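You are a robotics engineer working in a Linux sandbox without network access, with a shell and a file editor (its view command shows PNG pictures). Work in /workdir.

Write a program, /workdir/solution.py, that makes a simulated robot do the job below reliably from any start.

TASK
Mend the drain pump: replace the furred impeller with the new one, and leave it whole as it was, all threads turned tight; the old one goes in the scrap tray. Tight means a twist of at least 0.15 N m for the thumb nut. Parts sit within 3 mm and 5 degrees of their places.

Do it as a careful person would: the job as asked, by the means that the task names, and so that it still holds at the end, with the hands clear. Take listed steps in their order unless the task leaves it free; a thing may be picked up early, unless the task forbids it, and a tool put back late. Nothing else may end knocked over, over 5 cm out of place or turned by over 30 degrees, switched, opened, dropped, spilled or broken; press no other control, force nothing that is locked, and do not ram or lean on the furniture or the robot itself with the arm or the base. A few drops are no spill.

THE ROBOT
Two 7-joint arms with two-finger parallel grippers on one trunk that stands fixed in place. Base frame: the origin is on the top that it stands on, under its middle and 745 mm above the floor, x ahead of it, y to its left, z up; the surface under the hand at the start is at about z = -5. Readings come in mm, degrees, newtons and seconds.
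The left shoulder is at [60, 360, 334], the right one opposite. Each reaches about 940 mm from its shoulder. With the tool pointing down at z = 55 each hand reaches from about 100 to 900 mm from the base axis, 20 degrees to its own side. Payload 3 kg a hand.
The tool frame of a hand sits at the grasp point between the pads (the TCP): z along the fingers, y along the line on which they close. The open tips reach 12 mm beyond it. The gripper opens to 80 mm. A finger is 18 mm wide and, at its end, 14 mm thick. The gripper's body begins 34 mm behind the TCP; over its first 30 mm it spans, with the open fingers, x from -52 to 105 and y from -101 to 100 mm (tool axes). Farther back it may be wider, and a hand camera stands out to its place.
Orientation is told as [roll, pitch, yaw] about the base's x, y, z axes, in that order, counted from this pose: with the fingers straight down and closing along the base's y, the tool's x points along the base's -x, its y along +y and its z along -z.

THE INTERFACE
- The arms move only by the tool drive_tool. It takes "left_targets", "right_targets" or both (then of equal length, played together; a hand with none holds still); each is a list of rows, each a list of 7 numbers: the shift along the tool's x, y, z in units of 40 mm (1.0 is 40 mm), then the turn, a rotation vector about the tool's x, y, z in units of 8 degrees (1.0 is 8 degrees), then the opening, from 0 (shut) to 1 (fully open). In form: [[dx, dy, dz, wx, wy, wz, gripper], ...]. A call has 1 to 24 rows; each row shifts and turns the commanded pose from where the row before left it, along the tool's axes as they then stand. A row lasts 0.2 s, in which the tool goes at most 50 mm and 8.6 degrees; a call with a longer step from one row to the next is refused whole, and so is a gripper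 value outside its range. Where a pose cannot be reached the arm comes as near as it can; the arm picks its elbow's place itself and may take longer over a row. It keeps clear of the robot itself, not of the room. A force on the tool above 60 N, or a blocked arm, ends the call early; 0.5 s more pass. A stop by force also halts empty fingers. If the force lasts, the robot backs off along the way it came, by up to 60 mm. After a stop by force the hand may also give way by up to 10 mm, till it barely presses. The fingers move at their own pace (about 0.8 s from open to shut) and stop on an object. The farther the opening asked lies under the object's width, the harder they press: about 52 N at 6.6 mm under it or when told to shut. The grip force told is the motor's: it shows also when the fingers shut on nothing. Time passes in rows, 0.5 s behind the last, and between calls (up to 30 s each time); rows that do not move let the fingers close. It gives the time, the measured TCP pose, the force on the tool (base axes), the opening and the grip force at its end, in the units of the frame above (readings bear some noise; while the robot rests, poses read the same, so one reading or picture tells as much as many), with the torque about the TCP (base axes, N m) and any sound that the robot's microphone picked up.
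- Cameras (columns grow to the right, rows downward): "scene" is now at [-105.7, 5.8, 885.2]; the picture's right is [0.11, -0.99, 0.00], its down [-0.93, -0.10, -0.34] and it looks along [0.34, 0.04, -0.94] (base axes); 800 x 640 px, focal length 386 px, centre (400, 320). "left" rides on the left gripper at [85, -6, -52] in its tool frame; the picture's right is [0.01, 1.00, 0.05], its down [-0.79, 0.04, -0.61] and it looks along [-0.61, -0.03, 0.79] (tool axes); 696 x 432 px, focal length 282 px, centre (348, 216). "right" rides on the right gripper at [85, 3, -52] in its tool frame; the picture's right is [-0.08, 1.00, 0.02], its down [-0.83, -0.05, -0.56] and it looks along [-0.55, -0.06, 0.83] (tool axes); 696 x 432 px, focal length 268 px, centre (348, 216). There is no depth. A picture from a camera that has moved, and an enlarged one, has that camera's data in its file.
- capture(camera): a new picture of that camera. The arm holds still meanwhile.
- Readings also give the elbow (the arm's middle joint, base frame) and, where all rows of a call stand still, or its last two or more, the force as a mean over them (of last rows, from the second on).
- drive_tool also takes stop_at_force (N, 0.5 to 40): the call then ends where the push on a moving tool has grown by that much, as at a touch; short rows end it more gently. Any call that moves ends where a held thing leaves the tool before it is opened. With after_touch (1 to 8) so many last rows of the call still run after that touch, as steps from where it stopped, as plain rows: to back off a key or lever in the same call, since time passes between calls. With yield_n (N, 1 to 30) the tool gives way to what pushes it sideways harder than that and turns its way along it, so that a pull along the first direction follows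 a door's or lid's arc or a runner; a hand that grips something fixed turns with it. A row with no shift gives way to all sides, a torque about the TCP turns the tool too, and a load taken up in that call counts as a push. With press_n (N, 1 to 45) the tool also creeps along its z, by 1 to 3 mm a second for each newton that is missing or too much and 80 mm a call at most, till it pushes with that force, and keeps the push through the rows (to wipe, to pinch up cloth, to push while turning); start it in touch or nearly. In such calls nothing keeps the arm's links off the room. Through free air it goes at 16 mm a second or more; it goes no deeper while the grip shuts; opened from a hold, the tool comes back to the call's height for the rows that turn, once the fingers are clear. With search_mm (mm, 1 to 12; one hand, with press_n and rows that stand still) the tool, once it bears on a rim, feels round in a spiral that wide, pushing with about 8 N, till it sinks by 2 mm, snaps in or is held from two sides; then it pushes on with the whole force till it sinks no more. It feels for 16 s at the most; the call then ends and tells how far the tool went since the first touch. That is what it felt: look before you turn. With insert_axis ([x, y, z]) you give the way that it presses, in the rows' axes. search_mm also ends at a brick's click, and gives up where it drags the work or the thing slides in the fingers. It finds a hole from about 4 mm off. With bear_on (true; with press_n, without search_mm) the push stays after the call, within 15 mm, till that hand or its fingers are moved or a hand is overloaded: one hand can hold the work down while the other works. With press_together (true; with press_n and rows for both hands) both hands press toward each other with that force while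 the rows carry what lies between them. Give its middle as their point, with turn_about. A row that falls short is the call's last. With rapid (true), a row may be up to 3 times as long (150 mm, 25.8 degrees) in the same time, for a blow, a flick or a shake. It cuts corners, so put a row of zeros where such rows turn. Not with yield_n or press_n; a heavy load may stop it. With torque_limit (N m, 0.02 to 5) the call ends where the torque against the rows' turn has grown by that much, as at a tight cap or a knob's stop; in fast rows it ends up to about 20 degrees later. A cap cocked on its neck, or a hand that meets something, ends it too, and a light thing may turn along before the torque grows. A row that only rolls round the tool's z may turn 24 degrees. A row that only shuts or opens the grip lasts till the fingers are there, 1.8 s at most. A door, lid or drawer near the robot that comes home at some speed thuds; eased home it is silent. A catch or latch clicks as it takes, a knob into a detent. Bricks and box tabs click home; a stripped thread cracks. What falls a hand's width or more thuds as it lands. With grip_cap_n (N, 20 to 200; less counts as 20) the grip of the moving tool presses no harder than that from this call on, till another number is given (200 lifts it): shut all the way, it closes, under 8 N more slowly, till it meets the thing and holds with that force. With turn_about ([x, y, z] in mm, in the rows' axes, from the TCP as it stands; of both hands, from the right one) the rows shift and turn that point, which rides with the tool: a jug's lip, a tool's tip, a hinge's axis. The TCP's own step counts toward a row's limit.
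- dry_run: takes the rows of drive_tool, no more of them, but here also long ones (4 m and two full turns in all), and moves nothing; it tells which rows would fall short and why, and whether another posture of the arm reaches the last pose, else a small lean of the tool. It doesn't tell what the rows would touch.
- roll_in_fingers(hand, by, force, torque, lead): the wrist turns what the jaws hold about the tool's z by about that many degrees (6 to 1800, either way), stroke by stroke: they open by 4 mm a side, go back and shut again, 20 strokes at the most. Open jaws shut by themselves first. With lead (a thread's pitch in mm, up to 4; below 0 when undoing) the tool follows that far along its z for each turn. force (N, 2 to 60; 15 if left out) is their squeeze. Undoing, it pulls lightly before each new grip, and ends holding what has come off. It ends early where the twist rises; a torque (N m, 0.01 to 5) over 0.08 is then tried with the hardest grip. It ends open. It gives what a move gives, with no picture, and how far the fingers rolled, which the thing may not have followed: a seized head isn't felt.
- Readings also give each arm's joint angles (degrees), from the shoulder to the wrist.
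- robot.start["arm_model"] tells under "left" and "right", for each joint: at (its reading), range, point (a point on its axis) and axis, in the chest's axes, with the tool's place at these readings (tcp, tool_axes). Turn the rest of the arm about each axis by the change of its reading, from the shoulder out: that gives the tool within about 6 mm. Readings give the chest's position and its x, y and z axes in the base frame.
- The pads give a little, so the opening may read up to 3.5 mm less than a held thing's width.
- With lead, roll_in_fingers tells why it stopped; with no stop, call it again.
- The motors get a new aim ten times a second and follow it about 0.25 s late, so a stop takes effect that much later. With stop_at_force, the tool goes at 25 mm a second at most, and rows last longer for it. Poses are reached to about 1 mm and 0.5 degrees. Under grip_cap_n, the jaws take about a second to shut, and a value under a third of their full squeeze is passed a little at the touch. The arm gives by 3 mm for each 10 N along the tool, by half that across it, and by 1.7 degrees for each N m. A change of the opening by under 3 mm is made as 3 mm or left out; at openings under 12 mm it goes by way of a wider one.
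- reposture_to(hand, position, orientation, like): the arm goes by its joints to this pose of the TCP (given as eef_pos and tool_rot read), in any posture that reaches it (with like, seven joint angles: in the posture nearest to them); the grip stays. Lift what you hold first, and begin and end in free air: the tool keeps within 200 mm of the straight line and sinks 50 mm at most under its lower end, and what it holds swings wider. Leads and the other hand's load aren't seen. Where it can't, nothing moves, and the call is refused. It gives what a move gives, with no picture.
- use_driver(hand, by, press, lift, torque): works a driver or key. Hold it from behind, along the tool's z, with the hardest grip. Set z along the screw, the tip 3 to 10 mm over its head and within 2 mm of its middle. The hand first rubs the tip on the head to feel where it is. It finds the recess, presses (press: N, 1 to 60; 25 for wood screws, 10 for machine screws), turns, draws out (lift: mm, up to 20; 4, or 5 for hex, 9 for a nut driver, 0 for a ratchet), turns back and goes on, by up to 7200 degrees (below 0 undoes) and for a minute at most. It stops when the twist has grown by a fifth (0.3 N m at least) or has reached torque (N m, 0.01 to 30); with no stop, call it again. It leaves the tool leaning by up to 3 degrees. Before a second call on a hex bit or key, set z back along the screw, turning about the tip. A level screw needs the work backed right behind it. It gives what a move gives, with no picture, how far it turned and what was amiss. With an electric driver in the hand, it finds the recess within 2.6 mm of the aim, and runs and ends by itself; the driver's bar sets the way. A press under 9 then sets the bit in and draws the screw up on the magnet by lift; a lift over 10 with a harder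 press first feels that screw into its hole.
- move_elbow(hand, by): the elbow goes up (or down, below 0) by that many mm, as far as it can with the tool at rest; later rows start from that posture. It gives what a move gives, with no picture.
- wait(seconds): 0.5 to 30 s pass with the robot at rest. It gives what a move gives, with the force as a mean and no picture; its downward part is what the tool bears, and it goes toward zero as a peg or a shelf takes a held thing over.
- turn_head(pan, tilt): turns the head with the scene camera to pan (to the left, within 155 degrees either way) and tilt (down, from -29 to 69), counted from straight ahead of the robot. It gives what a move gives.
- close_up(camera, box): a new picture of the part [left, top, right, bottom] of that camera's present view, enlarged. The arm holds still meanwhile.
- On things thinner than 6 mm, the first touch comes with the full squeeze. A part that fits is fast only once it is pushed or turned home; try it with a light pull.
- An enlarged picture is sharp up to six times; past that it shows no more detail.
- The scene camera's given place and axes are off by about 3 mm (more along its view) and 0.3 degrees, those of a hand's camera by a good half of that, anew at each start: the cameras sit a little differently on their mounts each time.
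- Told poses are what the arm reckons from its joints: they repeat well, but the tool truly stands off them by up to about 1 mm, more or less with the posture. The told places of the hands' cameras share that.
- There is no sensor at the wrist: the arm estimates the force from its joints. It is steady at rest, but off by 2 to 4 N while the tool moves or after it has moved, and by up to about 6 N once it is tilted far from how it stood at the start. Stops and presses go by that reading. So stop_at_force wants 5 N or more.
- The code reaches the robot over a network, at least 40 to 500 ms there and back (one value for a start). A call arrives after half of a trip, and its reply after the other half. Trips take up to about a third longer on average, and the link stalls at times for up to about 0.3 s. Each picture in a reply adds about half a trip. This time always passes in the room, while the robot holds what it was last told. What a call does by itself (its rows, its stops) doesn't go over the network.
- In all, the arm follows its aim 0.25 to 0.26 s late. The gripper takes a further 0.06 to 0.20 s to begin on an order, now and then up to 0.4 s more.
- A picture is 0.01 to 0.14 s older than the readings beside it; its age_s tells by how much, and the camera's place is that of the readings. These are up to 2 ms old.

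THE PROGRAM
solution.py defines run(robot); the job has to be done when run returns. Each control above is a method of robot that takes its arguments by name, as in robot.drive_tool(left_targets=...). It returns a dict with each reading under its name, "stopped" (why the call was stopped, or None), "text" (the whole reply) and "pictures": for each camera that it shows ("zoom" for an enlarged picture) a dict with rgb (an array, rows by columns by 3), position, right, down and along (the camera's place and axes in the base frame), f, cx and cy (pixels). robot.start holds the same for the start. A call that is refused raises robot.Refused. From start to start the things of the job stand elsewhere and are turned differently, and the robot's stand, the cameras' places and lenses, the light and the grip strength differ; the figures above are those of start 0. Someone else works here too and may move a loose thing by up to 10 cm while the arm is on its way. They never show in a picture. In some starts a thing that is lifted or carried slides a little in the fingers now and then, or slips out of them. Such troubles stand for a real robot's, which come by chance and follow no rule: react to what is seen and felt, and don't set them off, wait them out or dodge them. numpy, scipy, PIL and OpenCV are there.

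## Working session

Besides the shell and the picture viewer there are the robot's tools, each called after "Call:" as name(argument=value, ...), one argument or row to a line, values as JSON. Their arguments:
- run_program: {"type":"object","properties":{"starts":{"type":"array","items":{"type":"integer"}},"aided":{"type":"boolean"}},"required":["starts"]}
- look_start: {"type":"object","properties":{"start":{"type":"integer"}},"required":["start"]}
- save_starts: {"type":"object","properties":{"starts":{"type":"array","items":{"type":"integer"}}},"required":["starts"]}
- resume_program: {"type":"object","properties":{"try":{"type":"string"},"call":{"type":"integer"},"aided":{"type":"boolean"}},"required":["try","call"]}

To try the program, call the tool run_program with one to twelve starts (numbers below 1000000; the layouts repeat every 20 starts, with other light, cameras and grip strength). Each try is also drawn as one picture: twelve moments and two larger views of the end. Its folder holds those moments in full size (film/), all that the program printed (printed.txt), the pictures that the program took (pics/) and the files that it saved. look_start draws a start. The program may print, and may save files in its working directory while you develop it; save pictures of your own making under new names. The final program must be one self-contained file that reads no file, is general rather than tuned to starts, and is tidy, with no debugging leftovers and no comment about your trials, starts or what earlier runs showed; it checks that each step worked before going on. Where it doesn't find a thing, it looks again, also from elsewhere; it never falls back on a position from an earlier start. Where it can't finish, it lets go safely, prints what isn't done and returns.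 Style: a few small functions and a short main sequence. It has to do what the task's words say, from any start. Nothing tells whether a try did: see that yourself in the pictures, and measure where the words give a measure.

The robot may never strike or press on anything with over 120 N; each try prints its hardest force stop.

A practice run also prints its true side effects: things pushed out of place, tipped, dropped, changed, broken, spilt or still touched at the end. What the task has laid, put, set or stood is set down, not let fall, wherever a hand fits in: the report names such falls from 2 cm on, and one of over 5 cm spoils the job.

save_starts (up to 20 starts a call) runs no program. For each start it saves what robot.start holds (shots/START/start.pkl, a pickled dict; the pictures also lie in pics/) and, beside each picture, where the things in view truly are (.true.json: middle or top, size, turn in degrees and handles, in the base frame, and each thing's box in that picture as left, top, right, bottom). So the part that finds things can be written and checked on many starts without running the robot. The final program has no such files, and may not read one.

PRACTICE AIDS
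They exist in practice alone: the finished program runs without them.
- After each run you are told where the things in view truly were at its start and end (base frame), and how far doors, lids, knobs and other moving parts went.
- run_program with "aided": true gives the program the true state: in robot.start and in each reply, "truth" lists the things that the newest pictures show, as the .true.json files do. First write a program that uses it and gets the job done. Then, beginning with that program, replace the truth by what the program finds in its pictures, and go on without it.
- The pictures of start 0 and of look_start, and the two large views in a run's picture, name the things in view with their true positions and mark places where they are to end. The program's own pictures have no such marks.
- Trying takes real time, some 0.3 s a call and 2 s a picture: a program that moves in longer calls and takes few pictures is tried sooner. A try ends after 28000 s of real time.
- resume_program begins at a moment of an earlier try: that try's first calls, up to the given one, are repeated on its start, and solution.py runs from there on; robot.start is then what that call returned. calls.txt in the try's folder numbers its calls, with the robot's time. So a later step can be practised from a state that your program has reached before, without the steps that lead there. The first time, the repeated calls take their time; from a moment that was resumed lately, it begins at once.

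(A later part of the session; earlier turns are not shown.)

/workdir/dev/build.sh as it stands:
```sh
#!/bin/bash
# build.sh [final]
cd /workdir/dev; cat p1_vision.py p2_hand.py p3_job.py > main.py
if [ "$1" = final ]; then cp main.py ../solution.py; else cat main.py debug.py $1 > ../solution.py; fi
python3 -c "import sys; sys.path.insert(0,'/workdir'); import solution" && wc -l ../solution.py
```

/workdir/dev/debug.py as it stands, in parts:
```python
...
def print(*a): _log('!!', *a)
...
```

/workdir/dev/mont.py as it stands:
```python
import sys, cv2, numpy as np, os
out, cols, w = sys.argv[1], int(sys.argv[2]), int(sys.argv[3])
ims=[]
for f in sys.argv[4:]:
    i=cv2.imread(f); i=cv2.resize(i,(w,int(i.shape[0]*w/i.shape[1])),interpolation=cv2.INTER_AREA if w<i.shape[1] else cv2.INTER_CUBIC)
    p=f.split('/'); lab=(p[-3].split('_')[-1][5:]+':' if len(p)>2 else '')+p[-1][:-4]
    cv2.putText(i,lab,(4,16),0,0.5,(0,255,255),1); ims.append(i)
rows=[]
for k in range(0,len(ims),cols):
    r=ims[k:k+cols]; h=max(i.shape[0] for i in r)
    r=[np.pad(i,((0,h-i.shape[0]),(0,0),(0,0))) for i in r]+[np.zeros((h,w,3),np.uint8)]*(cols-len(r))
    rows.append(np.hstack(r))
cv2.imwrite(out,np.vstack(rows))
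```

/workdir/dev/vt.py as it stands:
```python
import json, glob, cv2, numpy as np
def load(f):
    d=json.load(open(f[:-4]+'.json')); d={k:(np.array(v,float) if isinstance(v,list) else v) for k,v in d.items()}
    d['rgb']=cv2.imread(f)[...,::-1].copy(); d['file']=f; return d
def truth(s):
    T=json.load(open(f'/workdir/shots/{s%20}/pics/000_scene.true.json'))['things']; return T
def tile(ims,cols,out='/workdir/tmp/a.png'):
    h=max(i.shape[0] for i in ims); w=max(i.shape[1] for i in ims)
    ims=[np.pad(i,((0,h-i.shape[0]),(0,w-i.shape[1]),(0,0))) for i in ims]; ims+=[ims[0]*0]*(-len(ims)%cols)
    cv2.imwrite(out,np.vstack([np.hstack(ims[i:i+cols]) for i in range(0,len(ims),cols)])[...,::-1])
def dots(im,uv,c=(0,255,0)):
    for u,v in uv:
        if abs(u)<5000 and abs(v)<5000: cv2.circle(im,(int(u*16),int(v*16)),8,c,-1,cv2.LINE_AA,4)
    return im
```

```bash
cd /workdir; sed -n 341,700p dev/p3_job.py
```

```text
        return self.sees(part, [part.pose @ frame(yaw=yaw) for yaw in range(0, part.symmetry, 10)], 12, 8)

    def wide_views(self, part):
        """Pictures from the head, then from the hand: of where a small part got lost and where the head cannot see."""
        yield self.overview()
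        behind = [carried(self.pump, np.array([50, y, 0])) for y in (-60, 60)]
        for point in () if isinstance(part, Housing) else (*behind, part.lost_at, (110, 0)):
            point = np.r_[point[:2], self.table + 36]
            if self.view_from_above(point, heights=(130, 180)):
                yield self.hand.picture(point, 600)

    def whereabouts(self, part):
        """Where a lost part may stand: on or beside its seat, or where its colour shows on the open table."""
        if norm((part.lost_at - place_of(part.seat))[:2]) < 110 and part.lost_at[2] > self.pump[2, 3]:
            yield from carried(part.seat, np.array(part.perches))
        for picture in self.wide_views(part):
            for spot in self.spots(picture, part.look, self.table + part.middle[2], 0.85 * part.radius)[:5]:
                over_low_things = spot + (picture.eye - spot) * 28 / (picture.eye - spot)[2]
                is_hidden = any(solid.hides(over_low_things[None], picture.eye)[0] for solid in self.solids())
                if not is_hidden and self.is_vacant(spot, part):
                    yield spot - part.middle

    def is_vacant(self, point, part):
        """Whether the part's middle could be there: not in the table, the motor or a part that looks like it."""
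        return (point[2] > self.table - 2 and STATOR.moved(self.pump).distance(point) > 4
                and all(norm(point - other.centre) > 10 for other in self.others(part) if other.look == part.look))

    def find(self, part):
        """Looks at the part where it was, and for it if it is not there."""
        if part.pose is not None:
            if self.view_from_above(part.centre) and self.confirms(part):
                return
            part.lose(part.centre)
        for spot in self.whereabouts(part):
            if self.view_from_above(spot + part.middle, (100, 150)):
                if self.sees(part, part.ways_to_lie(spot), 10 + part.radius / 3, 12, least_contrast=0.35):
                    if self.confirms(part) and self.is_vacant(part.centre, part):
                        return
                part.pose = None
                self.shunned += self.chosen
        raise Trouble(f'the {part.name} is not to be seen')

    def find_tray(self):
        tray = None
        if self.view_from_above(place_of(self.tray), heights=(190, 240)):
            tray = tray_in(self.hand.picture(place_of(self.tray), 600), self.table)
        if tray is None:
            tray = tray_in(self.overview(), self.table)
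        if tray is None:
            raise Trouble('the scrap tray is not to be seen')
        self.tray = tray


# ---------------------------------------------------------------- handling

PITCH, SNUG, TIGHT = 0.7, 0.17, 0.26
FIRM, GENTLE = 47, 15


def reach_round(bench, part, grasp):
    """Brings the open fingers down on either side of the part, looking again on the way."""
    if grasp is None:
        raise Trouble(f'no hand has room to grip the {part.name}')
    hand, hold, lean = bench.hand, inv(part.pose) @ grasp, inv(upright(grasp)) @ grasp
    hand.grip(part.pinch[0] + SPARE_OPENING)
    bench.travel(grasp @ HOVER)
    bench.check(part)
    grasp = upright(part.pose @ hold) @ lean
    hand.move(grasp @ frame(z=28))
    if hand.move(grasp, step=4, stop_at_force=10) and norm(place_of(hand.pose) - place_of(grasp)) > 7:
        raise Trouble(f'the fingers met something by the {part.name}')
    bench.sees(part, [part.pose], 8, 8)


def turn_nut(bench, nut, degrees, torque):
    """Some strokes on a nut that lies between the open fingers; tells why they ended."""
    hand = bench.hand
    hand.move(frame(*place_of(nut.pose), yaw=yaw_of(hand.aim)) @ frame(z=nut.pinch[1] + nut.grip_rise), step=2)
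    why = hand.act('roll_in_fingers', by=degrees, force=30, lead=PITCH if degrees > 0 else -PITCH, torque=torque)
    hand.opening = 0 if 'come off' in why else hand.gap
    bench.check(nut)
    return why


def pick(bench, part, grasp):
    """Takes the part up, unscrewing it or drawing it off if need be."""
    reach_round(bench, part, grasp)
    hand, is_engaged = bench.hand, part.is_engaged()
    if is_engaged and isinstance(part, Nut):
        if not any('come off' in turn_nut(bench, part, -1800, 1) for _ in range(8)):
            raise Trouble('the thumb nut does not come off')
    hand.grip(0)
    if abs(hand.gap + 1.2 - part.pinch[0]) > 3:
        raise Trouble(f'the fingers did not close squarely on the {part.name}')
    hold = inv(part.pose) @ hand.pose
    if is_engaged and not hand.creep(part.travel + 1 - part.height(), FIRM):
        raise Trouble(f'the {part.name} is stuck')
    bench.held, bench.hold = part, hold
    hand.move(hand.aim @ frame(z=15), step=4)


def sees_hold(bench):
    """Looks at how the part now lies in the fingers."""
    part, hand = bench.held, bench.hand
    guesses = [hand.pose @ frame(pitch=pitch, yaw=yaw) @ inv(bench.hold)
               for pitch in (0, -6, 6, -14, 14, -24, 24) for yaw in (0, -6, 6)]
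    if hand.gap < 3:
        raise Trouble(f'the {part.name} has left the fingers')
    part.pose = guesses[0]
    is_seen = bench.sees(part, guesses, 8, 10, LIKELY)
    bench.hold = inv(part.pose) @ hand.pose
    return is_seen


def release(bench):
    hand, bench.held = bench.hand, None
    hand.grip(hand.gap + SPARE_OPENING)
    hand.move(hand.aim @ HOVER, step=15)


def choose_landing(bench, part, hold, spots):
    """The hand pose that sets the part down on one of the spots as upright as can be."""
    for lean in sorted(LEANS, key=lambda lean: np.clip(part.tilt_when_held(hold, lean), 0.55 * abs(lean), 104)):
        landing = bench.choose(part.landings(hold, spots, lean), part)
        if landing is not None:
            return landing
    raise Trouble(f'the {part.name} cannot be set down there')


def set_down(bench, spots):
    part, hand = bench.held, bench.hand
    sees_hold(bench)
    landing = choose_landing(bench, part, bench.hold, list(spots))
    bench.travel(above(landing, 35))
    is_touching = hand.feel_down(min(42, lowest(hand.aim, BODY_POINTS) - bench.table - 6))
    sees_hold(bench)
    if is_touching and hand.pose[2, 3] > landing[2, 3] + 12:
        raise Trouble(f'the {part.name} met something on its way down')
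    release(bench)
    if tilt_of(part.pose) > 10:
        part.lose(part.centre)
    bench.find(part)


def line_up(bench, target):
    """Brings the held part to the target, by sight."""
    part = bench.held
    bench.travel(above(target, 12) @ bench.hold)
    for _ in range(4):
        if not sees_hold(bench) or tilt_of(bench.hold) > 15:
            raise Trouble(f'the {part.name} does not lie well in the fingers')
        errors = carried(part.pose, part.points) - carried(target, part.points)
        if norm(errors[:, :2], axis=1).max() < 0.5 and np.abs(errors[:, 2]).max() < 3:
            return
        bench.hand.move(target @ bench.hold, step=8)


def recover(bench):
    """After a mishap: sets down what is still held, lets go and backs off."""
    for _ in range(3):
        bench.shunned += bench.chosen[:1]
        with suppress(Trouble):
            if not bench.held or bench.hand.gap < 3 or not bench.hand.creep(bench.held.travel + 10, FIRM):
                break
            return set_down(bench, bench.free_spots(bench.held))
    hand, part = bench.hand, bench.held
    with suppress(Trouble):
        if part:
            part.lose(place_of(hand.pose))
        if part and hand.gap > 3:
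            hand.feel_down(hand.aim[2, 3] - bench.table)
            part.pose = hand.pose @ inv(bench.hold)
    for lean in (0, 5, 5):
        with suppress(Trouble):
            hand.move(frame(*place_of(hand.aim), pitch=lean) @ frame(*-place_of(hand.aim)) @ hand.aim)
            return release(bench)


# ---------------------------------------------------------------- the steps of the repair

def get_to_know(bench):
    bench.survey()
    bench.measure_pump()
    size, pump = bench.size, bench.pump
    bench.parts = [*(Nut('thumb nut', 'brass', size, pump @ frame(0, y * size, EAR_HEIGHT * size)) for y in STUDS),
                   Housing('housing', 'white', size, pump),
                   Impeller('furred impeller', 'brass', size, above(pump, IMPELLER_GAP * size)),
                   Impeller('new impeller', 'blue', size, above(pump, IMPELLER_GAP * size))]


def spot_spare(bench, impeller):
    """Makes sure that the spare is there, so that nothing gets laid on it."""
    bench.first_overview = bench.overview()
    spots = bench.spots(bench.first_overview, impeller.look, bench.table + 10, 0.85 * impeller.radius)
    if spots:
        impeller.pose = frame(*spots[0][:2], bench.table)
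    else:
        impeller.lose(place_of(bench.tray))
        bench.find(impeller)


def lay_aside(bench, part):
    """Stands a part on a free spot; one that has fallen over is turned up as far as the hand can lean each time."""
    def tilt_left(grasp):
        return min(part.tilt_when_held(inv(part.pose) @ grasp, lean) for lean in LEANS)

    bench.find(part)
    for _ in range(4):
        options = [(cost + 40 * max(5, tilt_left(grasp)) + bench.blindness(part.centre, grasp), [grasp])
                   for cost, grasp in part.grasps([0] if part.is_engaged() else LEANS[:-1])]
        pick(bench, part, bench.choose(options, part, margins=(14, 3, -3)))
        set_down(bench, bench.free_spots(part))
        if tilt_of(part.pose) < 10:
            return
    raise Trouble(f'the {part.name} does not stand upright')


def take_squarely(bench, part, hand, destinations=lambda hold: [[]]):
    """Takes an upright part from straight above, first laying it somewhere better if need be."""
    for _ in range(3):
        bench.find(part)
        options = [(cost + bench.blindness(part.centre, grasp), [grasp, *destination])
                   for cost, grasp in part.grasps([0]) if tilt_of(part.pose) < 10 and cost < 250
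                   for destination in destinations(inv(upright(part.pose)) @ grasp)]
        grasp = bench.choose(options, part, [hand], [3 if part.is_engaged() else 10])
        if grasp is not None:
            return pick(bench, part, grasp)
        lay_aside(bench, part)
    raise Trouble(f'the {part.name} cannot be taken squarely')


def scrap(bench, impeller):
    """Takes the impeller to the tray, with a hand that reaches it."""
    choose_landing(bench, impeller, frame(z=15), bench.tray_spots())
    take_squarely(bench, impeller, bench.hand)
    bench.find_tray()
    set_down(bench, bench.tray_spots())
    bench.find_tray()
    if TRAY.moved(bench.tray).distance(impeller.centre) > 0:
        raise Trouble('the furred impeller is not in the tray')


def put_on(bench, part):
    """Sets a part on its shaft or studs, still holding it."""
    hand = bench.main_hand
    take_squarely(bench, part, hand, lambda hold: [[seating] for seating in part.seatings(hold)])
    sees_hold(bench)
    seating = bench.choose([(0, [seating]) for seating in part.seatings(bench.hold)], part)
    if seating is None:
        raise Trouble(f'the hand cannot bring the {part.name} to its seat')
    line_up(bench, above(seating @ inv(bench.hold), part.travel + 5))
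    hand.feel_down(part.travel + 9)
    sees_hold(bench)
    if part.height() > part.travel - 2.5:
        hand.feel_for_hole()
        sees_hold(bench)
    if not part.is_engaged():
        raise Trouble(f'the {part.name} does not go on')


def fit_impeller(bench, impeller):
    """Pushes the impeller onto its shaft in the grip, then home by its hub with the shut fingers."""
    put_on(bench, impeller)
    hand = bench.hand
    hand.creep(-impeller.height() - 2, FIRM)
    sees_hold(bench)
    release(bench)
    bench.check(impeller)
    hand.grip(0)
    hand.move(frame(*place_of(impeller.pose) + [0, 0, 38], yaw=yaw_of(hand.aim)), step=4)
    hand.creep(-impeller.height() - 8, FIRM)
    hand.move(above(hand.aim, 10))
    bench.find(impeller)
    if not impeller.is_home():
        raise Trouble('the new impeller is not home')


def fit_housing(bench, housing):
    put_on(bench, housing)
    bench.hand.creep(-housing.height() - 2, GENTLE)
    sees_hold(bench)
    release(bench)
    bench.find(housing)
    if not housing.is_home():
        raise Trouble('the housing is not down on its seat')


def fit_nut(bench, nut):
    put_on(bench, nut)
    release(bench)
    reach_round(bench, nut, bench.choose([(cost, [grasp]) for cost, grasp in nut.grasps([0])], nut))
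    if not any('torque asked for' in turn_nut(bench, nut, 900, SNUG) for _ in range(6)):
        raise Trouble('the thumb nut does not get tight')
    if not nut.is_home():
        raise Trouble('the thumb nut sticks above the housing')
    turn_nut(bench, nut, 60, TIGHT)
    release(bench)


def persist(bench, step, *arguments):
    """Does a step, beginning it anew with a free hand, and in another way, whenever something goes wrong."""
    bench.shunned = []
    for _ in range(6):
        try:
            step(bench, *arguments)
            return True
        except Trouble as trouble:
            print(f'{step.__name__}: {trouble}')
            recover(bench)
    return False


def run(robot):
    bench = Bench(robot)
    if not persist(bench, get_to_know):
        print('Not done: the whole repair.')
        return
    first_nut, second_nut, housing, old, new = bench.parts
    steps = [(spot_spare, new), (lay_aside, first_nut), (lay_aside, second_nut), (lay_aside, housing), (scrap, old),
             (fit_impeller, new), (fit_housing, housing), (fit_nut, first_nut), (fit_nut, second_nut)]
    can_go_on = True
    for step, part in steps:
        if not (can_go_on and persist(bench, step, part)):
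            print(f'Not done: {step.__name__}, {part.name}.')
            can_go_on = can_go_on and part is old and not old.is_engaged()
    persist(bench, Bench.rest)
```

```bash
cd /workdir; dev/build.sh final; cat dev/tr.sh dev/sl.sh dev/ed.py; dev/tr.sh 036 | cut -c1-200 | head -190
```

```text
1145 ../solution.py
#!/bin/bash
# tr.sh RUN : troubles per start, short
for d in $(ls -d /workdir/runs/$1_start* | sort -V); do echo -n "${d##*start}: "; grep -E '!!|CRASH' $d/log.txt | sed -E 's/\|[0-9]+ !!//; s/stopped in row [0-9]+ \(([lr])[a-z]+ hand\): /\1 /; s/the held thing left the tool/SLIP/; s/practice drop/D/; s/ the / /g; s/thumb //; s/lay_aside: //; s/ \(the readings.*//; s/ \(readings.*//' | awk '/Not done/{ if (nd++>1) next } {k=$0; sub(/^[0-9]+ /,"",k); if (k==p && k!="D") printf "+"; else printf "; %s", $0; p=k}'; echo; done
#!/bin/bash
# sl.sh run from to : log lines by call number
awk -F'|' -v a=$2 -v b=$3 '$1+0>=a && $1+0<=b' /workdir/runs/$1/log.txt | sed -E 's/ Tz -?[0-9.]+//; s/drive //; s/ +/ /g; s/stopped in row [0-9]+ \([a-z]+ hand\)//; s/the force on the tool changed.*/TOUCH/; s/stop_at_force/saf/' | { if [ -z "$4" ]; then sed -E 's/ j\[[^]]*\]//'; else cat; fi; } | cut -c1-260
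def sub(f,a,b):
    s=open(f).read(); assert a in s,(f,a[:60]); open(f,'w').write(s.replace(a,b))
def between(f,a,b,new):
    s=open(f).read(); i=s.index(a); j=s.index(b,i) if b else len(s); open(f,'w').write(s[:i]+new+s[j:])
V,H,J='p1_vision.py','p2_hand.py','p3_job.py'
37: ; 62 D; 146 D; 199 l SLIP; 399 out of reach; 722 D; 801 scrap: D; 856 scrap: r arm was blocked (hand on something outside); 903 scrap: r force on tool passed its limit at 60 N; 940 scrap: r force 
38: ; 61 D; 162 D; 223 r SLIP; 249 fingers met something by nut++; 381 nut is not to be seen; 384 Not done: lay_aside, nut.; 384 Not done: lay_aside, housing.
39: ; 61 D; 157 D; 199 r arm was blocked (hand on something outside)+; 327 r SLIP; 414 D; 456 housing is not to be seen++; 587 r arm was blocked (hand on something outside); 727 scrap: D; 821 scrap: f
40: ; 61 D; 99 nut is not to be seen++++; 243 Not done: lay_aside, nut.+
41: ; 58 D; 267 nut does not stand upright; 405 D; 489 D; 616 scrap: D; 687 scrap: l arm was blocked+; 729 scrap: furred impeller is not where it should be; 812 fit_impeller: D; 934 fit_impeller: l ar
42: ; 61 D; 107 fingers met something by nut++++; 234 Not done: lay_aside, nut.+
43: ; 59 D; 147 D; 213 r arm was blocked; 359 r SLIP; 394 l SLIP; 436 r arm was blocked (hand on something outside); 494 r SLIP; 497 Not done: lay_aside, nut.; 497 Not done: lay_aside, housing.
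44: ; 61 D; 139 D; 220 r SLIP; 307 D; 395 scrap: D; 546 scrap: furred impeller cannot be taken squarely++; 810 scrap: r SLIP; 963 scrap: furred impeller cannot be taken squarely; 966 Not done: scrap, 
45: ; 62 D; 95 nut is not to be seen++++; 240 Not done: lay_aside, nut.+
46: ; 56 r SLIP; 148 D; 245 D; 416 scrap: D; 488 scrap: furred impeller cannot be set down there++++; 531 Not done: scrap, furred impeller.; 553 fit_impeller: D; 854 fit_housing: D; 910 fit_housing: h
```

```bash
cd /workdir; dev/sl.sh 036_start46 410 500 j | cut -c1-220 | tail -70
```

```text
420|1328 r [330.1 -0.1 429.8] [-0.2 0.0 50.2] F[1 1 0] gap 11.0 j[47 -20 5 125 2 75 2] 
421|1329 r [329.6 0.2 429.9] [-0.2 0.1 50.2] F[0 1 0] gap 11.0 j[48 -20 5 125 2 75 2] 
422|1332 r [519.1 -380.4 430.2] [0.0 0.3 -0.2] F[-0 1 1] gap 11.0 j[24 -20 -23 123 -8 75 4] 
423|1334 repos r [520.0 -380.2 430.4] [0.2 -0.1 -0.3] F[0 1 1] gap 11.0 j[57 -30 -49 123 -22 79 17] 
424|1335 l [519.9 380.0 430.1] [0.0 -0.3 0.1] F[-2 -1 -0] gap 80.0 j[56 -30 -48 123 -22 79 17] 
425|1338 l [328.8 -0.2 430.7] [-0.1 0.0 -50.2] F[-1 1 -2] gap 80.0 j[81 -22 -24 125 -9 76 11] 
426|1340 repos l [330.1 0.2 429.8] [-0.3 0.0 -50.1] F[-0 1 -1] gap 80.0 j[51 -20 1 125 1 75 2] 
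428|1342 l [330.3 0.1 429.8] [-0.2 0.0 -50.1] F[-0 1 -1] gap 80.0 j[52 -20 1 125 1 75 2] 
429|1345 l [519.7 380.7 432.4] [0.0 0.0 -0.1] F[1 0 -1] gap 80.0 j[25 -20 -24 123 -8 75 4] 
430|1347 repos l [520.3 379.9 430.1] [0.0 0.0 -0.1] F[-2 -1 -2] gap 80.0 j[57 -30 -49 122 -22 79 16] 
431|1348 r [520.0 -379.9 430.3] [0.2 -0.1 -0.3] F[0 1 1] gap 11.0 j[56 -30 -49 123 -22 79 17] 
432|1352 r [328.1 -1.8 428.7] [-0.1 0.3 50.4] F[-0 1 -0] gap 11.0 j[82 -22 -25 126 -10 76 11] 
433|1354 repos r [330.1 -0.4 430.0] [0.2 0.0 50.0] F[-1 1 1] gap 11.0 j[51 -20 2 125 1 75 2] 
435|1360 r [265.2 133.4 170.0] [-0.3 0.3 60.1] F[1 1 1] gap 11.0 j[56 12 11 130 -4 39 10] 
436|1361 r [265.4 133.2 170.1] [-0.2 0.2 60.1] F[1 2 1] gap 80.0 j[56 12 11 130 -4 39 10] 
437|1361 m62 furred 0.74 [256.6 123.4 81.0]y37.8t158.2 d[-7.2 -10.5 20.1] TRUE new imp[149 95 1]t0 c-0.14
439|1395 r [260.9 160.2 164.9] [-0.1 0.0 89.9] F[0 1 -0] gap 80.0 j[54 16 15 125 -7 40 -16] 
440|1396 r [261.0 160.2 164.8] [-0.1 0.0 89.9] F[0 1 -0] gap 80.0 j[54 16 15 125 -7 40 -16] 
441|1396 m63 furred 0.26 [277.6 172.3 87.7]y93.3t159.3 d[15.7 12.5 32.8] TRUE thumb n[369 182 -3]t0 c0.00
443|1430 r [236.3 55.9 164.4] [-0.1 -0.1 60.0] F[1 2 0] gap 80.0 j[53 1 14 146 -0 33 7] 
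444|1431 r [236.3 56.0 164.3] [-0.1 0.0 60.1] F[1 2 0] gap 80.0 j[53 1 14 146 -0 33 7] 
445|1431 m64 furred 0.50 [251.0 108.9 82.5]y1.3t174.4 d[-14.8 1.0 27.6] TRUE new imp[149 95 1]t0 c-0.09
447|1466 r [299.8 137.2 155.0] [-0.2 0.2 -30.3] F[0 2 1] gap 80.0 j[62 16 2 127 -1 38 95] 
448|1467 r [299.7 137.1 155.2] [-0.1 0.2 -30.1] F[0 2 0] gap 80.0 j[62 16 2 127 -1 38 95] 
449|1467 m65 furred 0.35 [302.6 148.5 49.6]y12.0t167.1 d[2.9 11.9 4.8] TRUE thumb n[369 182 -3]t0 c0.39
450|1502 r [329.0 -0.4 429.7] [-0.2 -0.3 50.0] F[-0 -0 -0] gap 80.0 j[59 -20 -5 126 -2 74 5] 
451|1503 r [329.0 -0.2 429.4] [-0.2 -0.3 49.9] F[-0 -0 -0] gap 80.0 j[59 -20 -5 126 -2 74 5] 
452|1506 r [520.8 -380.7 429.5] [0.4 0.1 0.1] F[-0 2 -0] gap 80.0 j[33 -21 -31 123 -11 76 6] 
453|1508 repos r [519.8 -380.2 430.1] [0.0 0.1 0.0] F[0 1 1] gap 80.0 j[57 -30 -49 122 -22 79 16] 
454|1510 turn_ r [519.7 -380.2 430.1] [0.0 0.1 0.1] F[0 1 1] gap 80.0 j[57 -30 -49 122 -22 79 16] 
457|1512 r [519.7 -380.2 430.2] [0.0 0.1 0.1] F[1 1 0] gap 80.0 j[57 -30 -49 122 -22 79 16] 
458|1515 r [330.5 0.6 429.9] [-0.1 -0.1 49.9] F[-1 0 0] gap 80.0 j[82 -22 -25 125 -10 75 12] 
459|1517 repos r [329.8 -0.4 430.0] [-0.1 0.0 49.9] F[-1 2 1] gap 80.0 j[51 -20 2 125 0 75 3] 
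461|1523 r [422.8 6.8 101.2] [0.2 -0.1 60.0] F[0 2 1] gap 80.0 j[45 18 0 134 0 28 -15] 
462|1524 r [422.8 6.8 101.5] [0.2 -0.1 60.0] F[0 2 1] gap 80.0 j[45 18 0 134 0 28 -15] 
463|1524 m66 furred 0.83 [428.1 6.2 -9.6]y64.4t0.5 d[4.7 0.2 -0.7] TRUE furred [428 6 1]t0 c0.92
464|1524 m67 furred 0.80 [428.1 6.2 -9.8]y64.3t0.4 d[0.1 0.0 -0.2] TRUE furred [428 6 1]t0 c0.92
465|1562 r [329.2 -0.1 429.9] [-0.3 -0.1 50.3] F[1 1 0] gap 80.0 j[50 -20 3 126 1 74 2] 
466|1563 r [329.4 0.0 429.7] [-0.3 -0.1 50.3] F[1 1 0] gap 80.0 j[50 -20 3 125 1 74 2] 
467|1566 r [519.8 -379.4 430.2] [0.2 0.2 0.0] F[1 -0 0] gap 80.0 j[26 -20 -25 123 -8 75 5] 
468|1568 repos r [520.2 -380.5 430.3] [-0.3 -0.3 0.0] F[1 1 0] gap 80.0 j[57 -30 -49 123 -23 79 17] 
469|1569 l [520.2 380.0 430.2] [0.0 0.0 -0.1] F[-1 1 -0] gap 80.0 j[56 -30 -48 122 -22 79 16] 
470|1573 l [331.2 0.8 430.0] [0.1 -0.1 -49.8] F[-1 -1 -0] gap 80.0 j[83 -22 -26 125 -10 75 12] 
471|1576 repos l [329.8 -0.3 430.1] [0.0 -0.2 -49.9] F[-1 -0 -1] gap 80.0 j[51 -20 2 125 1 74 3] 
473|1578 l [330.2 0.4 429.9] [0.0 -0.2 -49.9] F[-0 -1 -1] gap 47.9 j[51 -20 2 125 1 74 3] 
474|1584 l [420.3 6.8 91.1] [0.4 0.2 0.1] F[-1 1 0] gap 47.9 j[44 18 1 136 -1 26 45] 
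475|1585 l [427.6 7.2 63.4] [0.3 0.1 4.3] F[-1 -0 0] gap 47.9 j[44 23 -0 134 -0 23 48] 
476|1586 l [428.0 7.0 40.7] [0.3 0.1 4.3] F[-0 -1 1] gap 47.9 j[45 26 -1 134 1 20 47] 
477|1586 m68 furred 0.79 [427.7 5.5 -9.8]y64.3t0.9 d[-0.4 -0.7 0.0] TRUE furred [428 6 1]t0 c0.92
478|1588 l [426.9 6.3 33.6] [-0.2 0.1 4.2] F[-0 0 -0] gap 47.9 j[45 27 -1 134 2 19 47] 
479|1591 * l {'saf': 10} [427.0 6.0 5.4] [-0.2 0.1 4.2] F[-0 -1 0] gap 47.9 j[45 32 -1 132 2 16 47] 
480|1591 m69 furred 0.74 [427.2 5.4 -9.2]y64.4t0.6 d[-0.5 -0.1 0.5] TRUE furred [428 6 1]t0 c0.80
481|1594 l [426.9 6.1 5.5] [-0.2 0.1 4.2] F[-0 -1 0] gap 36.5 j[45 32 -1 132 2 16 47] 
482|1595 l [426.7 6.6 20.1] [-0.2 0.1 4.2] F[-1 -0 -0] gap 36.5 j[45 29 -1 133 2 18 47] 
484|1598 l [426.5 6.6 65.4] [-0.1 0.2 4.2] F[0 -1 -1] gap 36.5 j[45 22 -1 135 2 23 47] 
485|1602 l [257.5 -151.0 180.4] [0.3 0.3 -89.8] F[-1 1 -1] gap 36.5 j[48 13 22 127 -8 41 -15] 
486|1604 l [257.8 -150.7 180.2] [0.3 0.3 -89.7] F[-1 1 -1] gap 36.5 j[48 13 22 127 -8 41 -15] 
488|1604 m70 furred (held) 0.69 [258.1 -151.4 164.8]y-29.6t0.5 d[0.9 -0.4 -0.6] TRUE furred [259 -151 176]t1 c0.63
488|1604 !! scrap: the furred impeller cannot be set down there
489|1608 l [257.9 -150.5 183.5] [0.3 0.3 -89.7] F[-0 -0 -2] gap 36.5 j[47 13 22 127 -8 42 -15] 
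490|1609 l [257.8 -150.5 186.8] [0.3 0.3 -89.7] F[0 -1 -0] gap 36.5 j[47 12 22 127 -7 42 -16] 
491|1610 l [257.7 -150.5 189.8] [0.3 0.3 -89.7] F[1 -0 -1] gap 36.5 j[47 12 22 127 -7 42 -16] 
492|1611 l [257.8 -150.3 193.0] [0.3 0.3 -89.7] F[2 -2 -1] gap 36.5 j[47 12 22 127 -7 43 -16] 
493|1613 l [257.7 -150.5 195.2] [0.3 0.3 -89.7] F[0 -2 -2] gap 36.5 j[47 12 22 127 -7 43 -16] 
494|1614 l [257.6 -150.2 198.6] [0.3 0.3 -89.7] F[-2 -2 -1] gap 36.5 j[47 11 22 127 -6 44 -16] 
495|1615 l [257.4 -151.5 201.5] [0.3 0.3 -89.7] F[-3 -1 -1] gap 36.5 j[47 11 22 126 -6 44 -16] 
496|1616 l [257.7 -151.3 204.5] [0.3 0.3 -89.7] F[-2 -1 -2] gap 36.5 j[47 11 22 126 -6 44 -16] 
497|1617 l [257.4 -151.4 207.5] [0.3 0.3 -89.7] F[-1 0 -2] gap 36.5 j[47 10 22 126 -6 45 -16] 
498|1617 m71 furred (held) 0.65 [257.9 -152.1 192.4]y-29.5t0.9 d[0.2 -0.0 0.2] TRUE furred [259 -151 203]t1 c0.58
500|1624 l [249.2 -29.8 65.7] [-0.2 0.1 -60.4] F[-2 1 -0] gap 36.5 j[48 15 13 149 -12 17 12] 
```

```bash
cd /workdir; dev/sl.sh 036_start37 835 905 j | cut -c1-200 | tail -62
```

```text
835|1752 m71 furred 0.80 [356.6 71.8 10.3]y51.1t179.1 d[-2.4 1.8 17.9] TRUE furred [356 71 3]t180 c0.96
836|1752 m72 furred 0.85 [356.6 71.8 10.3]y51.0t179.2 d[-0.0 -0.1 -0.1] TRUE furred [356 71 3]t180 c0.96
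838|1786 r [327.2 19.9 64.5] [0.0 0.1 60.1] F[0 1 1] gap 79.5 j[50 18 4 143 -4 19 -2] 
839|1786 r [327.1 20.2 64.6] [0.0 0.1 60.1] F[0 1 1] gap 79.5 j[50 18 4 143 -4 19 -2] 
840|1786 m73 furred 0.74 [357.0 71.8 11.2]y50.5t179.7 d[0.4 0.0 0.9] TRUE furred [356 71 3]t180 c0.94
842|1790 r [327.1 20.2 64.5] [0.0 0.1 60.1] F[0 1 1] gap 48.5 j[50 18 4 143 -4 19 -2] 
843|1790 r [327.1 20.2 64.6] [0.0 0.1 60.1] F[0 1 1] gap 48.5 j[50 18 4 143 -4 19 -2] 
844|1793 r [340.4 70.5 65.8] [0.2 -28.0 5.1] F[0 -0 3] gap 48.5 j[115 37 -48 142 10 1 61] 
845|1794 r [340.9 69.8 43.4] [0.1 -28.1 5.4] F[1 1 3] gap 48.5 j[111 40 -44 141 10 -2 62] 
846|1794 m74 furred 0.65 [358.2 70.7 12.2]y50.3t179.8 d[1.2 -1.1 1.0] TRUE furred [356 71 3]t180 c0.88
847|1796 r [344.9 69.4 37.7] [0.1 -28.1 5.4] F[-0 0 4] gap 48.5 j[110 41 -42 140 10 -2 62] 
848|1798 * r {'saf': 10} [358.1 71.5 13.7] [0.1 -28.0 5.4] F[-0 -1 4] gap 48.5 j[104 44 -38 137 10 -5 61] 
849|1798 m75 furred 0.58 [357.4 70.5 12.8]y50.3t179.8 d[-0.7 -0.2 0.6] TRUE furred [356 71 3]t180 c0.53
850|1800 r [358.1 71.5 13.9] [0.1 -28.1 5.4] F[-1 -0 4] gap 36.0 j[104 44 -38 137 10 -5 61] 
851|1801 r [351.6 70.4 26.1] [0.1 -28.0 5.4] F[1 1 2] gap 36.0 j[107 42 -40 139 10 -4 61] 
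852|1801 m76 furred (held) 0.77 [351.0 70.2 25.3]y50.0t179.8 d[-0.7 0.7 0.9] TRUE furred [350 71 16]t180 c0.78
854|1808 r [351.6 70.2 253.1] [0.1 -28.0 5.4] F[0 1 1] gap 35.9 j[158 26 -97 142 6 26 53] 
855|1814 r [500.0 -254.9 253.8] [0.0 32.9 1.6] F[-2 1 -2] gap 35.9 j[132 -18 -117 117 -7 87 19] 
856|1816 * r [494.1 -270.1 253.2] [-0.1 35.6 1.3] F[-2 1 -2] gap 35.9 j[130 -19 -117 117 -8 90 19] : the arm was blocked (hand on something 
856|1816 !! scrap: : the arm was blocked (hand on something outside)
857|1817 r [494.1 -270.1 256.2] [-0.2 35.6 1.3] F[-2 1 -3] gap 35.9 j[130 -19 -116 117 -7 90 19] 
858|1818 r [494.1 -270.2 259.2] [-0.2 35.6 1.3] F[-2 1 -3] gap 35.9 j[130 -18 -116 117 -7 90 18] 
859|1818 r [493.3 -270.1 261.9] [-0.1 35.6 1.3] F[-2 1 -2] gap 35.9 j[130 -18 -116 117 -7 90 18] 
860|1819 r [493.5 -270.1 265.0] [-0.1 35.6 1.3] F[-2 1 -3] gap 35.9 j[129 -18 -116 116 -7 91 18] 
861|1820 r [493.4 -269.9 268.3] [-0.1 35.5 1.3] F[-2 1 -3] gap 35.9 j[129 -17 -115 116 -6 91 18] 
862|1821 * r [493.4 -270.2 270.7] [-0.1 35.6 1.3] F[-2 1 -2] gap 0.0 j[129 -17 -115 116 -6 92 18] : the held thing left the tool heard: thud
863|1822 r [493.4 -270.2 270.6] [-0.1 35.6 1.3] F[-2 1 -2] gap 0.0 j[129 -17 -115 116 -6 92 18] 
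864|1823 r [493.4 -270.2 270.6] [-0.1 35.6 1.3] F[-2 1 -2] gap 11.0 j[129 -17 -115 116 -6 92 18] 
865|1824 * r [505.8 -270.0 288.8] [-0.1 35.6 1.3] F[-2 1 -2] gap 11.0 j[130 -19 -115 112 -7 95 19] : the arm was blocked (hand on something 
866|1826 * r [493.2 -271.4 289.1] [-0.3 35.8 1.2] F[-0 2 -0] gap 11.0 j[127 -16 -114 115 -5 94 17] : the arm was blocked (hand on something 
867|1828 * r [480.9 -272.1 290.1] [-0.3 39.5 1.0] F[-0 1 -2] gap 11.0 j[127 -17 -113 114 -5 98 18] : the arm was blocked (hand on something 
868|1834 r [329.8 0.3 430.0] [-0.1 0.2 49.8] F[-1 -0 0] gap 11.0 j[151 52 -122 122 42 92 -33] 
869|1834 r [329.6 0.6 430.1] [0.0 0.2 49.8] F[-1 -1 0] gap 11.0 j[151 52 -122 122 42 92 -33] 
870|1835 r [329.6 -0.6 430.0] [0.0 0.2 50.3] F[0 0 1] gap 11.0 j[151 52 -122 122 42 92 -33] 
871|1840 repos r [330.2 -0.3 429.8] [0.0 0.1 50.1] F[-0 2 0] gap 11.0 j[51 -20 2 125 1 75 2] 
873|1841 r [330.2 -0.2 429.9] [0.0 0.1 50.2] F[-0 3 -0] gap 11.0 j[51 -20 2 125 1 75 2] 
874|1844 r [519.1 -379.4 430.2] [-0.1 0.0 -0.2] F[-0 0 1] gap 11.0 j[24 -20 -23 124 -8 75 5] 
875|1846 repos r [519.9 -379.1 430.2] [0.2 -0.1 0.2] F[0 1 2] gap 11.0 j[57 -30 -49 123 -22 79 16] 
876|1848 turn_ r [519.9 -379.1 430.2] [0.2 -0.1 0.2] F[0 2 2] gap 11.0 j[57 -30 -49 123 -22 79 16] 
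879|1849 r [519.8 -379.1 430.2] [0.2 -0.1 0.2] F[0 1 2] gap 11.0 j[57 -30 -49 123 -22 79 16] 
880|1853 r [331.9 -1.0 428.5] [0.2 0.2 49.7] F[-0 1 1] gap 11.0 j[82 -22 -25 125 -9 75 11] 
881|1854 repos r [330.3 -0.9 429.4] [-0.2 -0.1 50.2] F[0 2 1] gap 11.0 j[51 -20 2 126 0 74 2] 
883|1861 r [412.0 -300.7 255.2] [-0.2 0.4 7.3] F[-1 1 0] gap 11.0 j[25 -29 -16 158 -10 50 10] 
884|1866 r [484.0 -564.5 102.4] [0.0 0.2 -30.2] F[-1 2 1] gap 11.0 j[9 15 -32 142 18 26 -9] 
885|1867 r [483.9 -564.4 102.2] [-0.1 0.2 -30.2] F[-2 3 1] gap 80.0 j[9 15 -32 142 18 26 -8] 
886|1867 m77 furred 0.55 [461.9 -583.4 4.7]y9.2t71.3 d[-25.5 -18.7 12.2] TRUE thumb n[435 -300 -1]t0 c-0.11
888|1903 r [369.3 -228.3 155.0] [0.0 0.0 -15.1] F[-0 1 1] gap 80.0 j[32 -16 -10 167 -6 28 42] 
889|1909 r [254.3 107.3 206.9] [0.0 0.1 0.1] F[0 0 2] gap 80.0 j[55 3 13 135 -1 42 68] 
890|1910 r [253.3 107.1 206.9] [0.1 0.0 0.0] F[1 0 2] gap 80.0 j[55 3 13 135 -1 42 68] 
893|1913 r [252.8 226.7 158.2] [0.2 0.3 60.1] F[-1 -1 1] gap 80.0 j[56 26 17 112 -10 44 18] 
894|1914 r [252.7 226.5 157.7] [0.2 0.3 60.0] F[-1 -1 2] gap 80.0 j[56 26 17 112 -10 44 18] 
897|1920 r [408.8 -95.9 157.9] [0.2 0.2 21.2] F[-2 1 1] gap 80.0 j[34 -0 3 149 1 31 15] 
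898|1923 r [493.6 -270.2 158.1] [0.0 -0.1 0.2] F[-0 2 1] gap 80.0 j[20 0 -9 148 0 31 12] 
899|1924 r [493.4 -270.1 158.0] [0.0 -0.1 0.3] F[-0 2 1] gap 80.0 j[20 0 -9 148 -0 31 12] 
902|1930 r [492.6 -269.5 325.2] [0.0 -0.2 0.3] F[1 1 -1] gap 80.0 j[22 -18 -10 139 -4 59 14] 
903|1933 * r [589.0 -162.3 325.0] [-0.1 0.1 86.8] F[-2 1 2] gap 80.0 j[30 3 -10 116 0 61 -67] : the force on the tool passed its limit 
903|1933 !! scrap: : the force on the tool passed its limit at 60 N (the readings are from after the stop)
904|1934 r [589.0 -162.6 325.0] [0.0 0.1 86.8] F[-1 1 2] gap 80.0 j[30 3 -10 116 0 61 -67] 
905|1934 r [589.0 -162.6 325.0] [0.0 0.1 86.7] F[-1 1 2] gap 80.0 j[30 3 -10 116 0 61 -67] 
```

```bash
cd /workdir; cat dev/mock.py; dev/sl.sh 036_start46 340 420 | cut -c1-170 | grep -E ' m[0-9]|==|!!|DROP|dry' | tail -30; ls runs/036_start46 | head -5; ls runs/036_start46/pics | tail -100 | head -30
```

```text
import sys,glob,re,pickle,os
from vt import *
from main import *
class R:
    Refused=Exception
    start=pickle.load(open('/workdir/shots/0/start.pkl','rb'))
    def dry_run(s,**k): return {'text':'every row is in reach'}
def pose_in(l):
    m=re.search(r'\[([^\]]*)\]y([-\d.]+)t',l); return frame(*map(float,m[1].split()),yaw=float(m[2]))
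def bench_of(d):
    L=open(d+'/log.txt').read().split('\n'); b=Bench(R()); b.use=lambda h:setattr(b,'hand',h)
    l=[l for l in L if '== spot_spare' in l][0]; k=float(re.search(r'k=([\d.]+)',l)[1]); b.size=k
    b.pump=above(pose_in(l),-IMPELLER_GAP*k); b.pump=frame(*place_of(b.pump),yaw=wrapped(yaw_of(b.pump),180)); b.table=b.pump[2,3]-FLANGE_HEIGHT*k
    P=Picture(load(sorted(glob.glob(d+'/pics/*_zoom.png'))[0])); b.leaflet=above(leaflet_foot(P),b.table); b.tray=tray_in(P,b.table)
    b.survey=b.measure_pump=lambda:None; get_to_know(b); b.first=P
    T=[t for t in truth(int(d.split('start')[-1])) if t['name']=='new impeller'][0]; b.parts[-1].pose=frame(*T['centre'][:2],b.table)
    return b
def layouts():
    out={}
    for d in sorted(glob.glob('/workdir/runs/02[789]_start*')): out[int(d.split('start')[-1])%20]=d
    return dict(sorted(out.items()))
_small={}
def pic_of(d,n):
    """the program's picture and logged pose behind overlay n"""
    sm=lambda f:cv2.resize(cv2.imread(f),(48,30),interpolation=cv2.INTER_AREA).astype('f4')
    if d not in _small: _small[d]={f:sm(f) for f in glob.glob(d+'/pics/*_zoom.png')}
    o=sm(f'{d}/m{n:03d}.jpg'); f=min(_small[d],key=lambda f:np.abs(_small[d][f]-o).mean())
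    l=[l for l in open(d+'/log.txt') if f' m{n} ' in l][0]
    return Picture(load(f)),pose_in(l)
def show(P,solids,pose,mm=45,px=420,text=''):
    c=P.project(carried(pose,points_of(solids).mean(0))); s=px/(mm*P.pixels_per_mm(place_of(pose)))
    M=np.array([[s,0,px/2-s*c[0]],[0,s,px/2-s*c[1]]]); im=cv2.warpAffine(P.rgb,M,(px,px),flags=cv2.INTER_CUBIC).clip(0,255).astype('u1')
    dots(im,P.project(P.outline(solids,pose)[0])*s+M[:,2]); cv2.putText(im,text,(4,18),0,.6,(255,255,0),1); return im
345|1154 dry right hand would fall short: row 3, 4, 5, 6, 7, 8 (row 3: the arm would meet the other arm; short by 140.0 mm and 42.0 degrees; an
346|1154 dry right hand would fall short: row 3, 4, 5, 6, 7, 8 (row 3: the arm would meet the other arm; short by 151.0 mm and 45.0 degrees; an
347|1154 dry right hand would fall short: row 3, 4, 5, 6, 7, 8 (row 3: the arm would meet the other arm; short by 161.0 mm and 54.0 degrees; an
348|1154 dry right hand would fall short: row 3, 4, 5, 6, 7, 8 (row 3: the arm would meet the other arm; short by 145.0 mm and 49.0 degrees; an
349|1154 dry right hand would fall short: row 3, 4, 5, 6, 7, 8 (row 3: the arm would meet the other arm; short by 129.0 mm and 45.0 degrees; an
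350|1154 dry right hand would fall short: row 2, 3, 4, 5, 6, 7, 8 (row 2: the arm would meet the other arm; short by 6.0 mm and 2.0 degrees; an
351|1154 dry right hand would fall short: row 3, 4, 5, 6, 7, 8 (row 3: the arm would meet the other arm; short by 167.0 mm and 47.0 degrees; an
352|1154 dry right hand would fall short: row 3, 4, 5, 6, 7, 8 (row 3: the arm would meet the other arm; short by 168.0 mm and 54.0 degrees; an
353|1154 dry right hand would fall short: row 3, 4, 5, 6, 7, 8 (row 3: the arm would meet the other arm; short by 157.0 mm and 45.0 degrees; an
358|1176 m53 housing(held) 0.80 [451.0 -300.3 27.9]y-14.3t69.4 d[-0.5 -0.5 0.2] TRUE pump ho[425 -293 28]t70 c0.82
374|1212 m54 10 1.00 [332.3 -0.0 429.6]y-50.0t0.2 d[2.7 0.1 -0.2] TRUE furred [263 134 65]t0
378|1221 m55 housing 0.91 [268.0 -150.3 -4.5]y85.8t0.2 d[-4.0 -1.3 4.9] TRUE scrap t[263 -156 4]t0 c0.65
379|1221 m56 housing 0.91 [268.0 -150.4 -4.7]y85.8t0.2 d[0.1 -0.1 -0.2] TRUE scrap t[263 -156 4]t0 c0.67
379|1221 == scrap furred impeller seat [263.9 133.9 54.9]y4.3t0.0 k=0.9672 table=-9.0 real=2127
391|1284 m57 furred 0.82 [263.9 134.6 54.6]y4.3t0.8 d[0.1 0.7 -0.2] TRUE furred [263 134 65]t0 c0.85
395|1288 m58 furred 0.82 [264.0 134.9 54.6]y4.3t0.8 d[0.0 0.4 -0.0] TRUE furred [263 134 65]t0 c0.85
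399|1293 m59 furred 0.82 [263.8 134.8 54.5]y4.3t0.7 d[-0.2 -0.1 -0.1] TRUE furred [263 134 65]t0 c0.85
402|1298 m60 furred 0.78 [263.6 135.1 54.5]y4.4t0.3 d[-0.2 0.3 0.0] TRUE furred [263 134 65]t0 c0.84
411|1309 m61 furred (held) 0.76 [265.3 136.4 87.0]y4.5t0.5 d[0.5 0.3 -0.6] TRUE furred [265 135 98]t0 c0.81
415|1317 * DROP furred impeller [9 -29 75]
416|1318 !! scrap: practice drop
calls.txt
film
film.png
log.txt
m001.jpg
664_zoom.json
664_zoom.png
700_zoom.json
700_zoom.png
723_zoom.json
723_zoom.png
726_zoom.json
726_zoom.png
729_zoom.json
729_zoom.png
736_zoom.json
736_zoom.png
744_zoom.json
744_zoom.png
748_zoom.json
748_zoom.png
753_zoom.json
753_zoom.png
756_zoom.json
756_zoom.png
759_zoom.json
759_zoom.png
765_zoom.json
765_zoom.png
767_zoom.json
767_zoom.png
769_zoom.json
769_zoom.png
771_zoom.json
771_zoom.png
```

```bash
cd /workdir; ls shots | head -30; python3 - <<'E'
import json,glob
f=sorted(glob.glob('shots/17/pics/*scene*.true.json'))
print(f); print(json.dumps(json.load(open(f[0])))[:2500])
E
```

```text
0
1
10
11
12
13
14
15
16
17
18
19
2
3
4
5
6
7
8
9
['shots/17/pics/000_scene.true.json']
{"time_s": 0.0, "things": [{"name": "new impeller", "centre": [150.0, 2.0, 3.0], "size": [37.0, 37.0, 19.0], "yaw": 23.0, "tilt": 0, "foot_top_z": [-7.0, 13.0], "box": [417, 396, 433, 413]}, {"name": "pump housing", "centre": [191.0, 166.0, 79.0], "size": [107.0, 79.0, 48.0], "yaw": -89.0, "tilt": 0, "foot_top_z": [55.0, 103.0], "box": [334, 345, 382, 383]}, {"name": "thumb nut", "centre": [203.0, 212.0, 91.0], "size": [21.0, 21.0, 12.0], "yaw": -126.0, "tilt": 0, "foot_top_z": [85.0, 97.0], "box": [331, 346, 341, 357]}, {"name": "thumb nut", "centre": [205.0, 120.0, 90.0], "size": [21.0, 21.0, 12.0], "yaw": -153.0, "tilt": 0, "foot_top_z": [84.0, 96.0], "box": [373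, 353, 383, 364]}, {"name": "scrap tray", "top": [260.0, -49.0, -3.0], "size": [108.0, 88.0], "yaw": 26.0}, {"name": "leaflet", "centre": [489.0, 84.0, 119.0], "size": [397.0, 182.0, 251.0], "yaw": -89.0, "tilt": 0, "foot_top_z": [-7.0, 244.0], "box": [335, 182, 515, 317]}]}
```

```bash
cd /workdir; python3 dev/mont.py /tmp/w.png 2 800 shots/17/pics/000_scene.png shots/3/pics/000_scene.png runs/036_start37/film/$(ls runs/036_start37/film | sed -n 10p) runs/036_start37/film/$(ls runs/036_start37/film | tail -1); ls runs/036_start37/film
```

```text
00_0s.png
01_51s.png
02_236s.png
03_670s.png
04_975s.png
05_1434s.png
06_1848s.png
07_2149s.png
08_2497s.png
09_3109s.png
10_3553s.png
11_4155s.png
```

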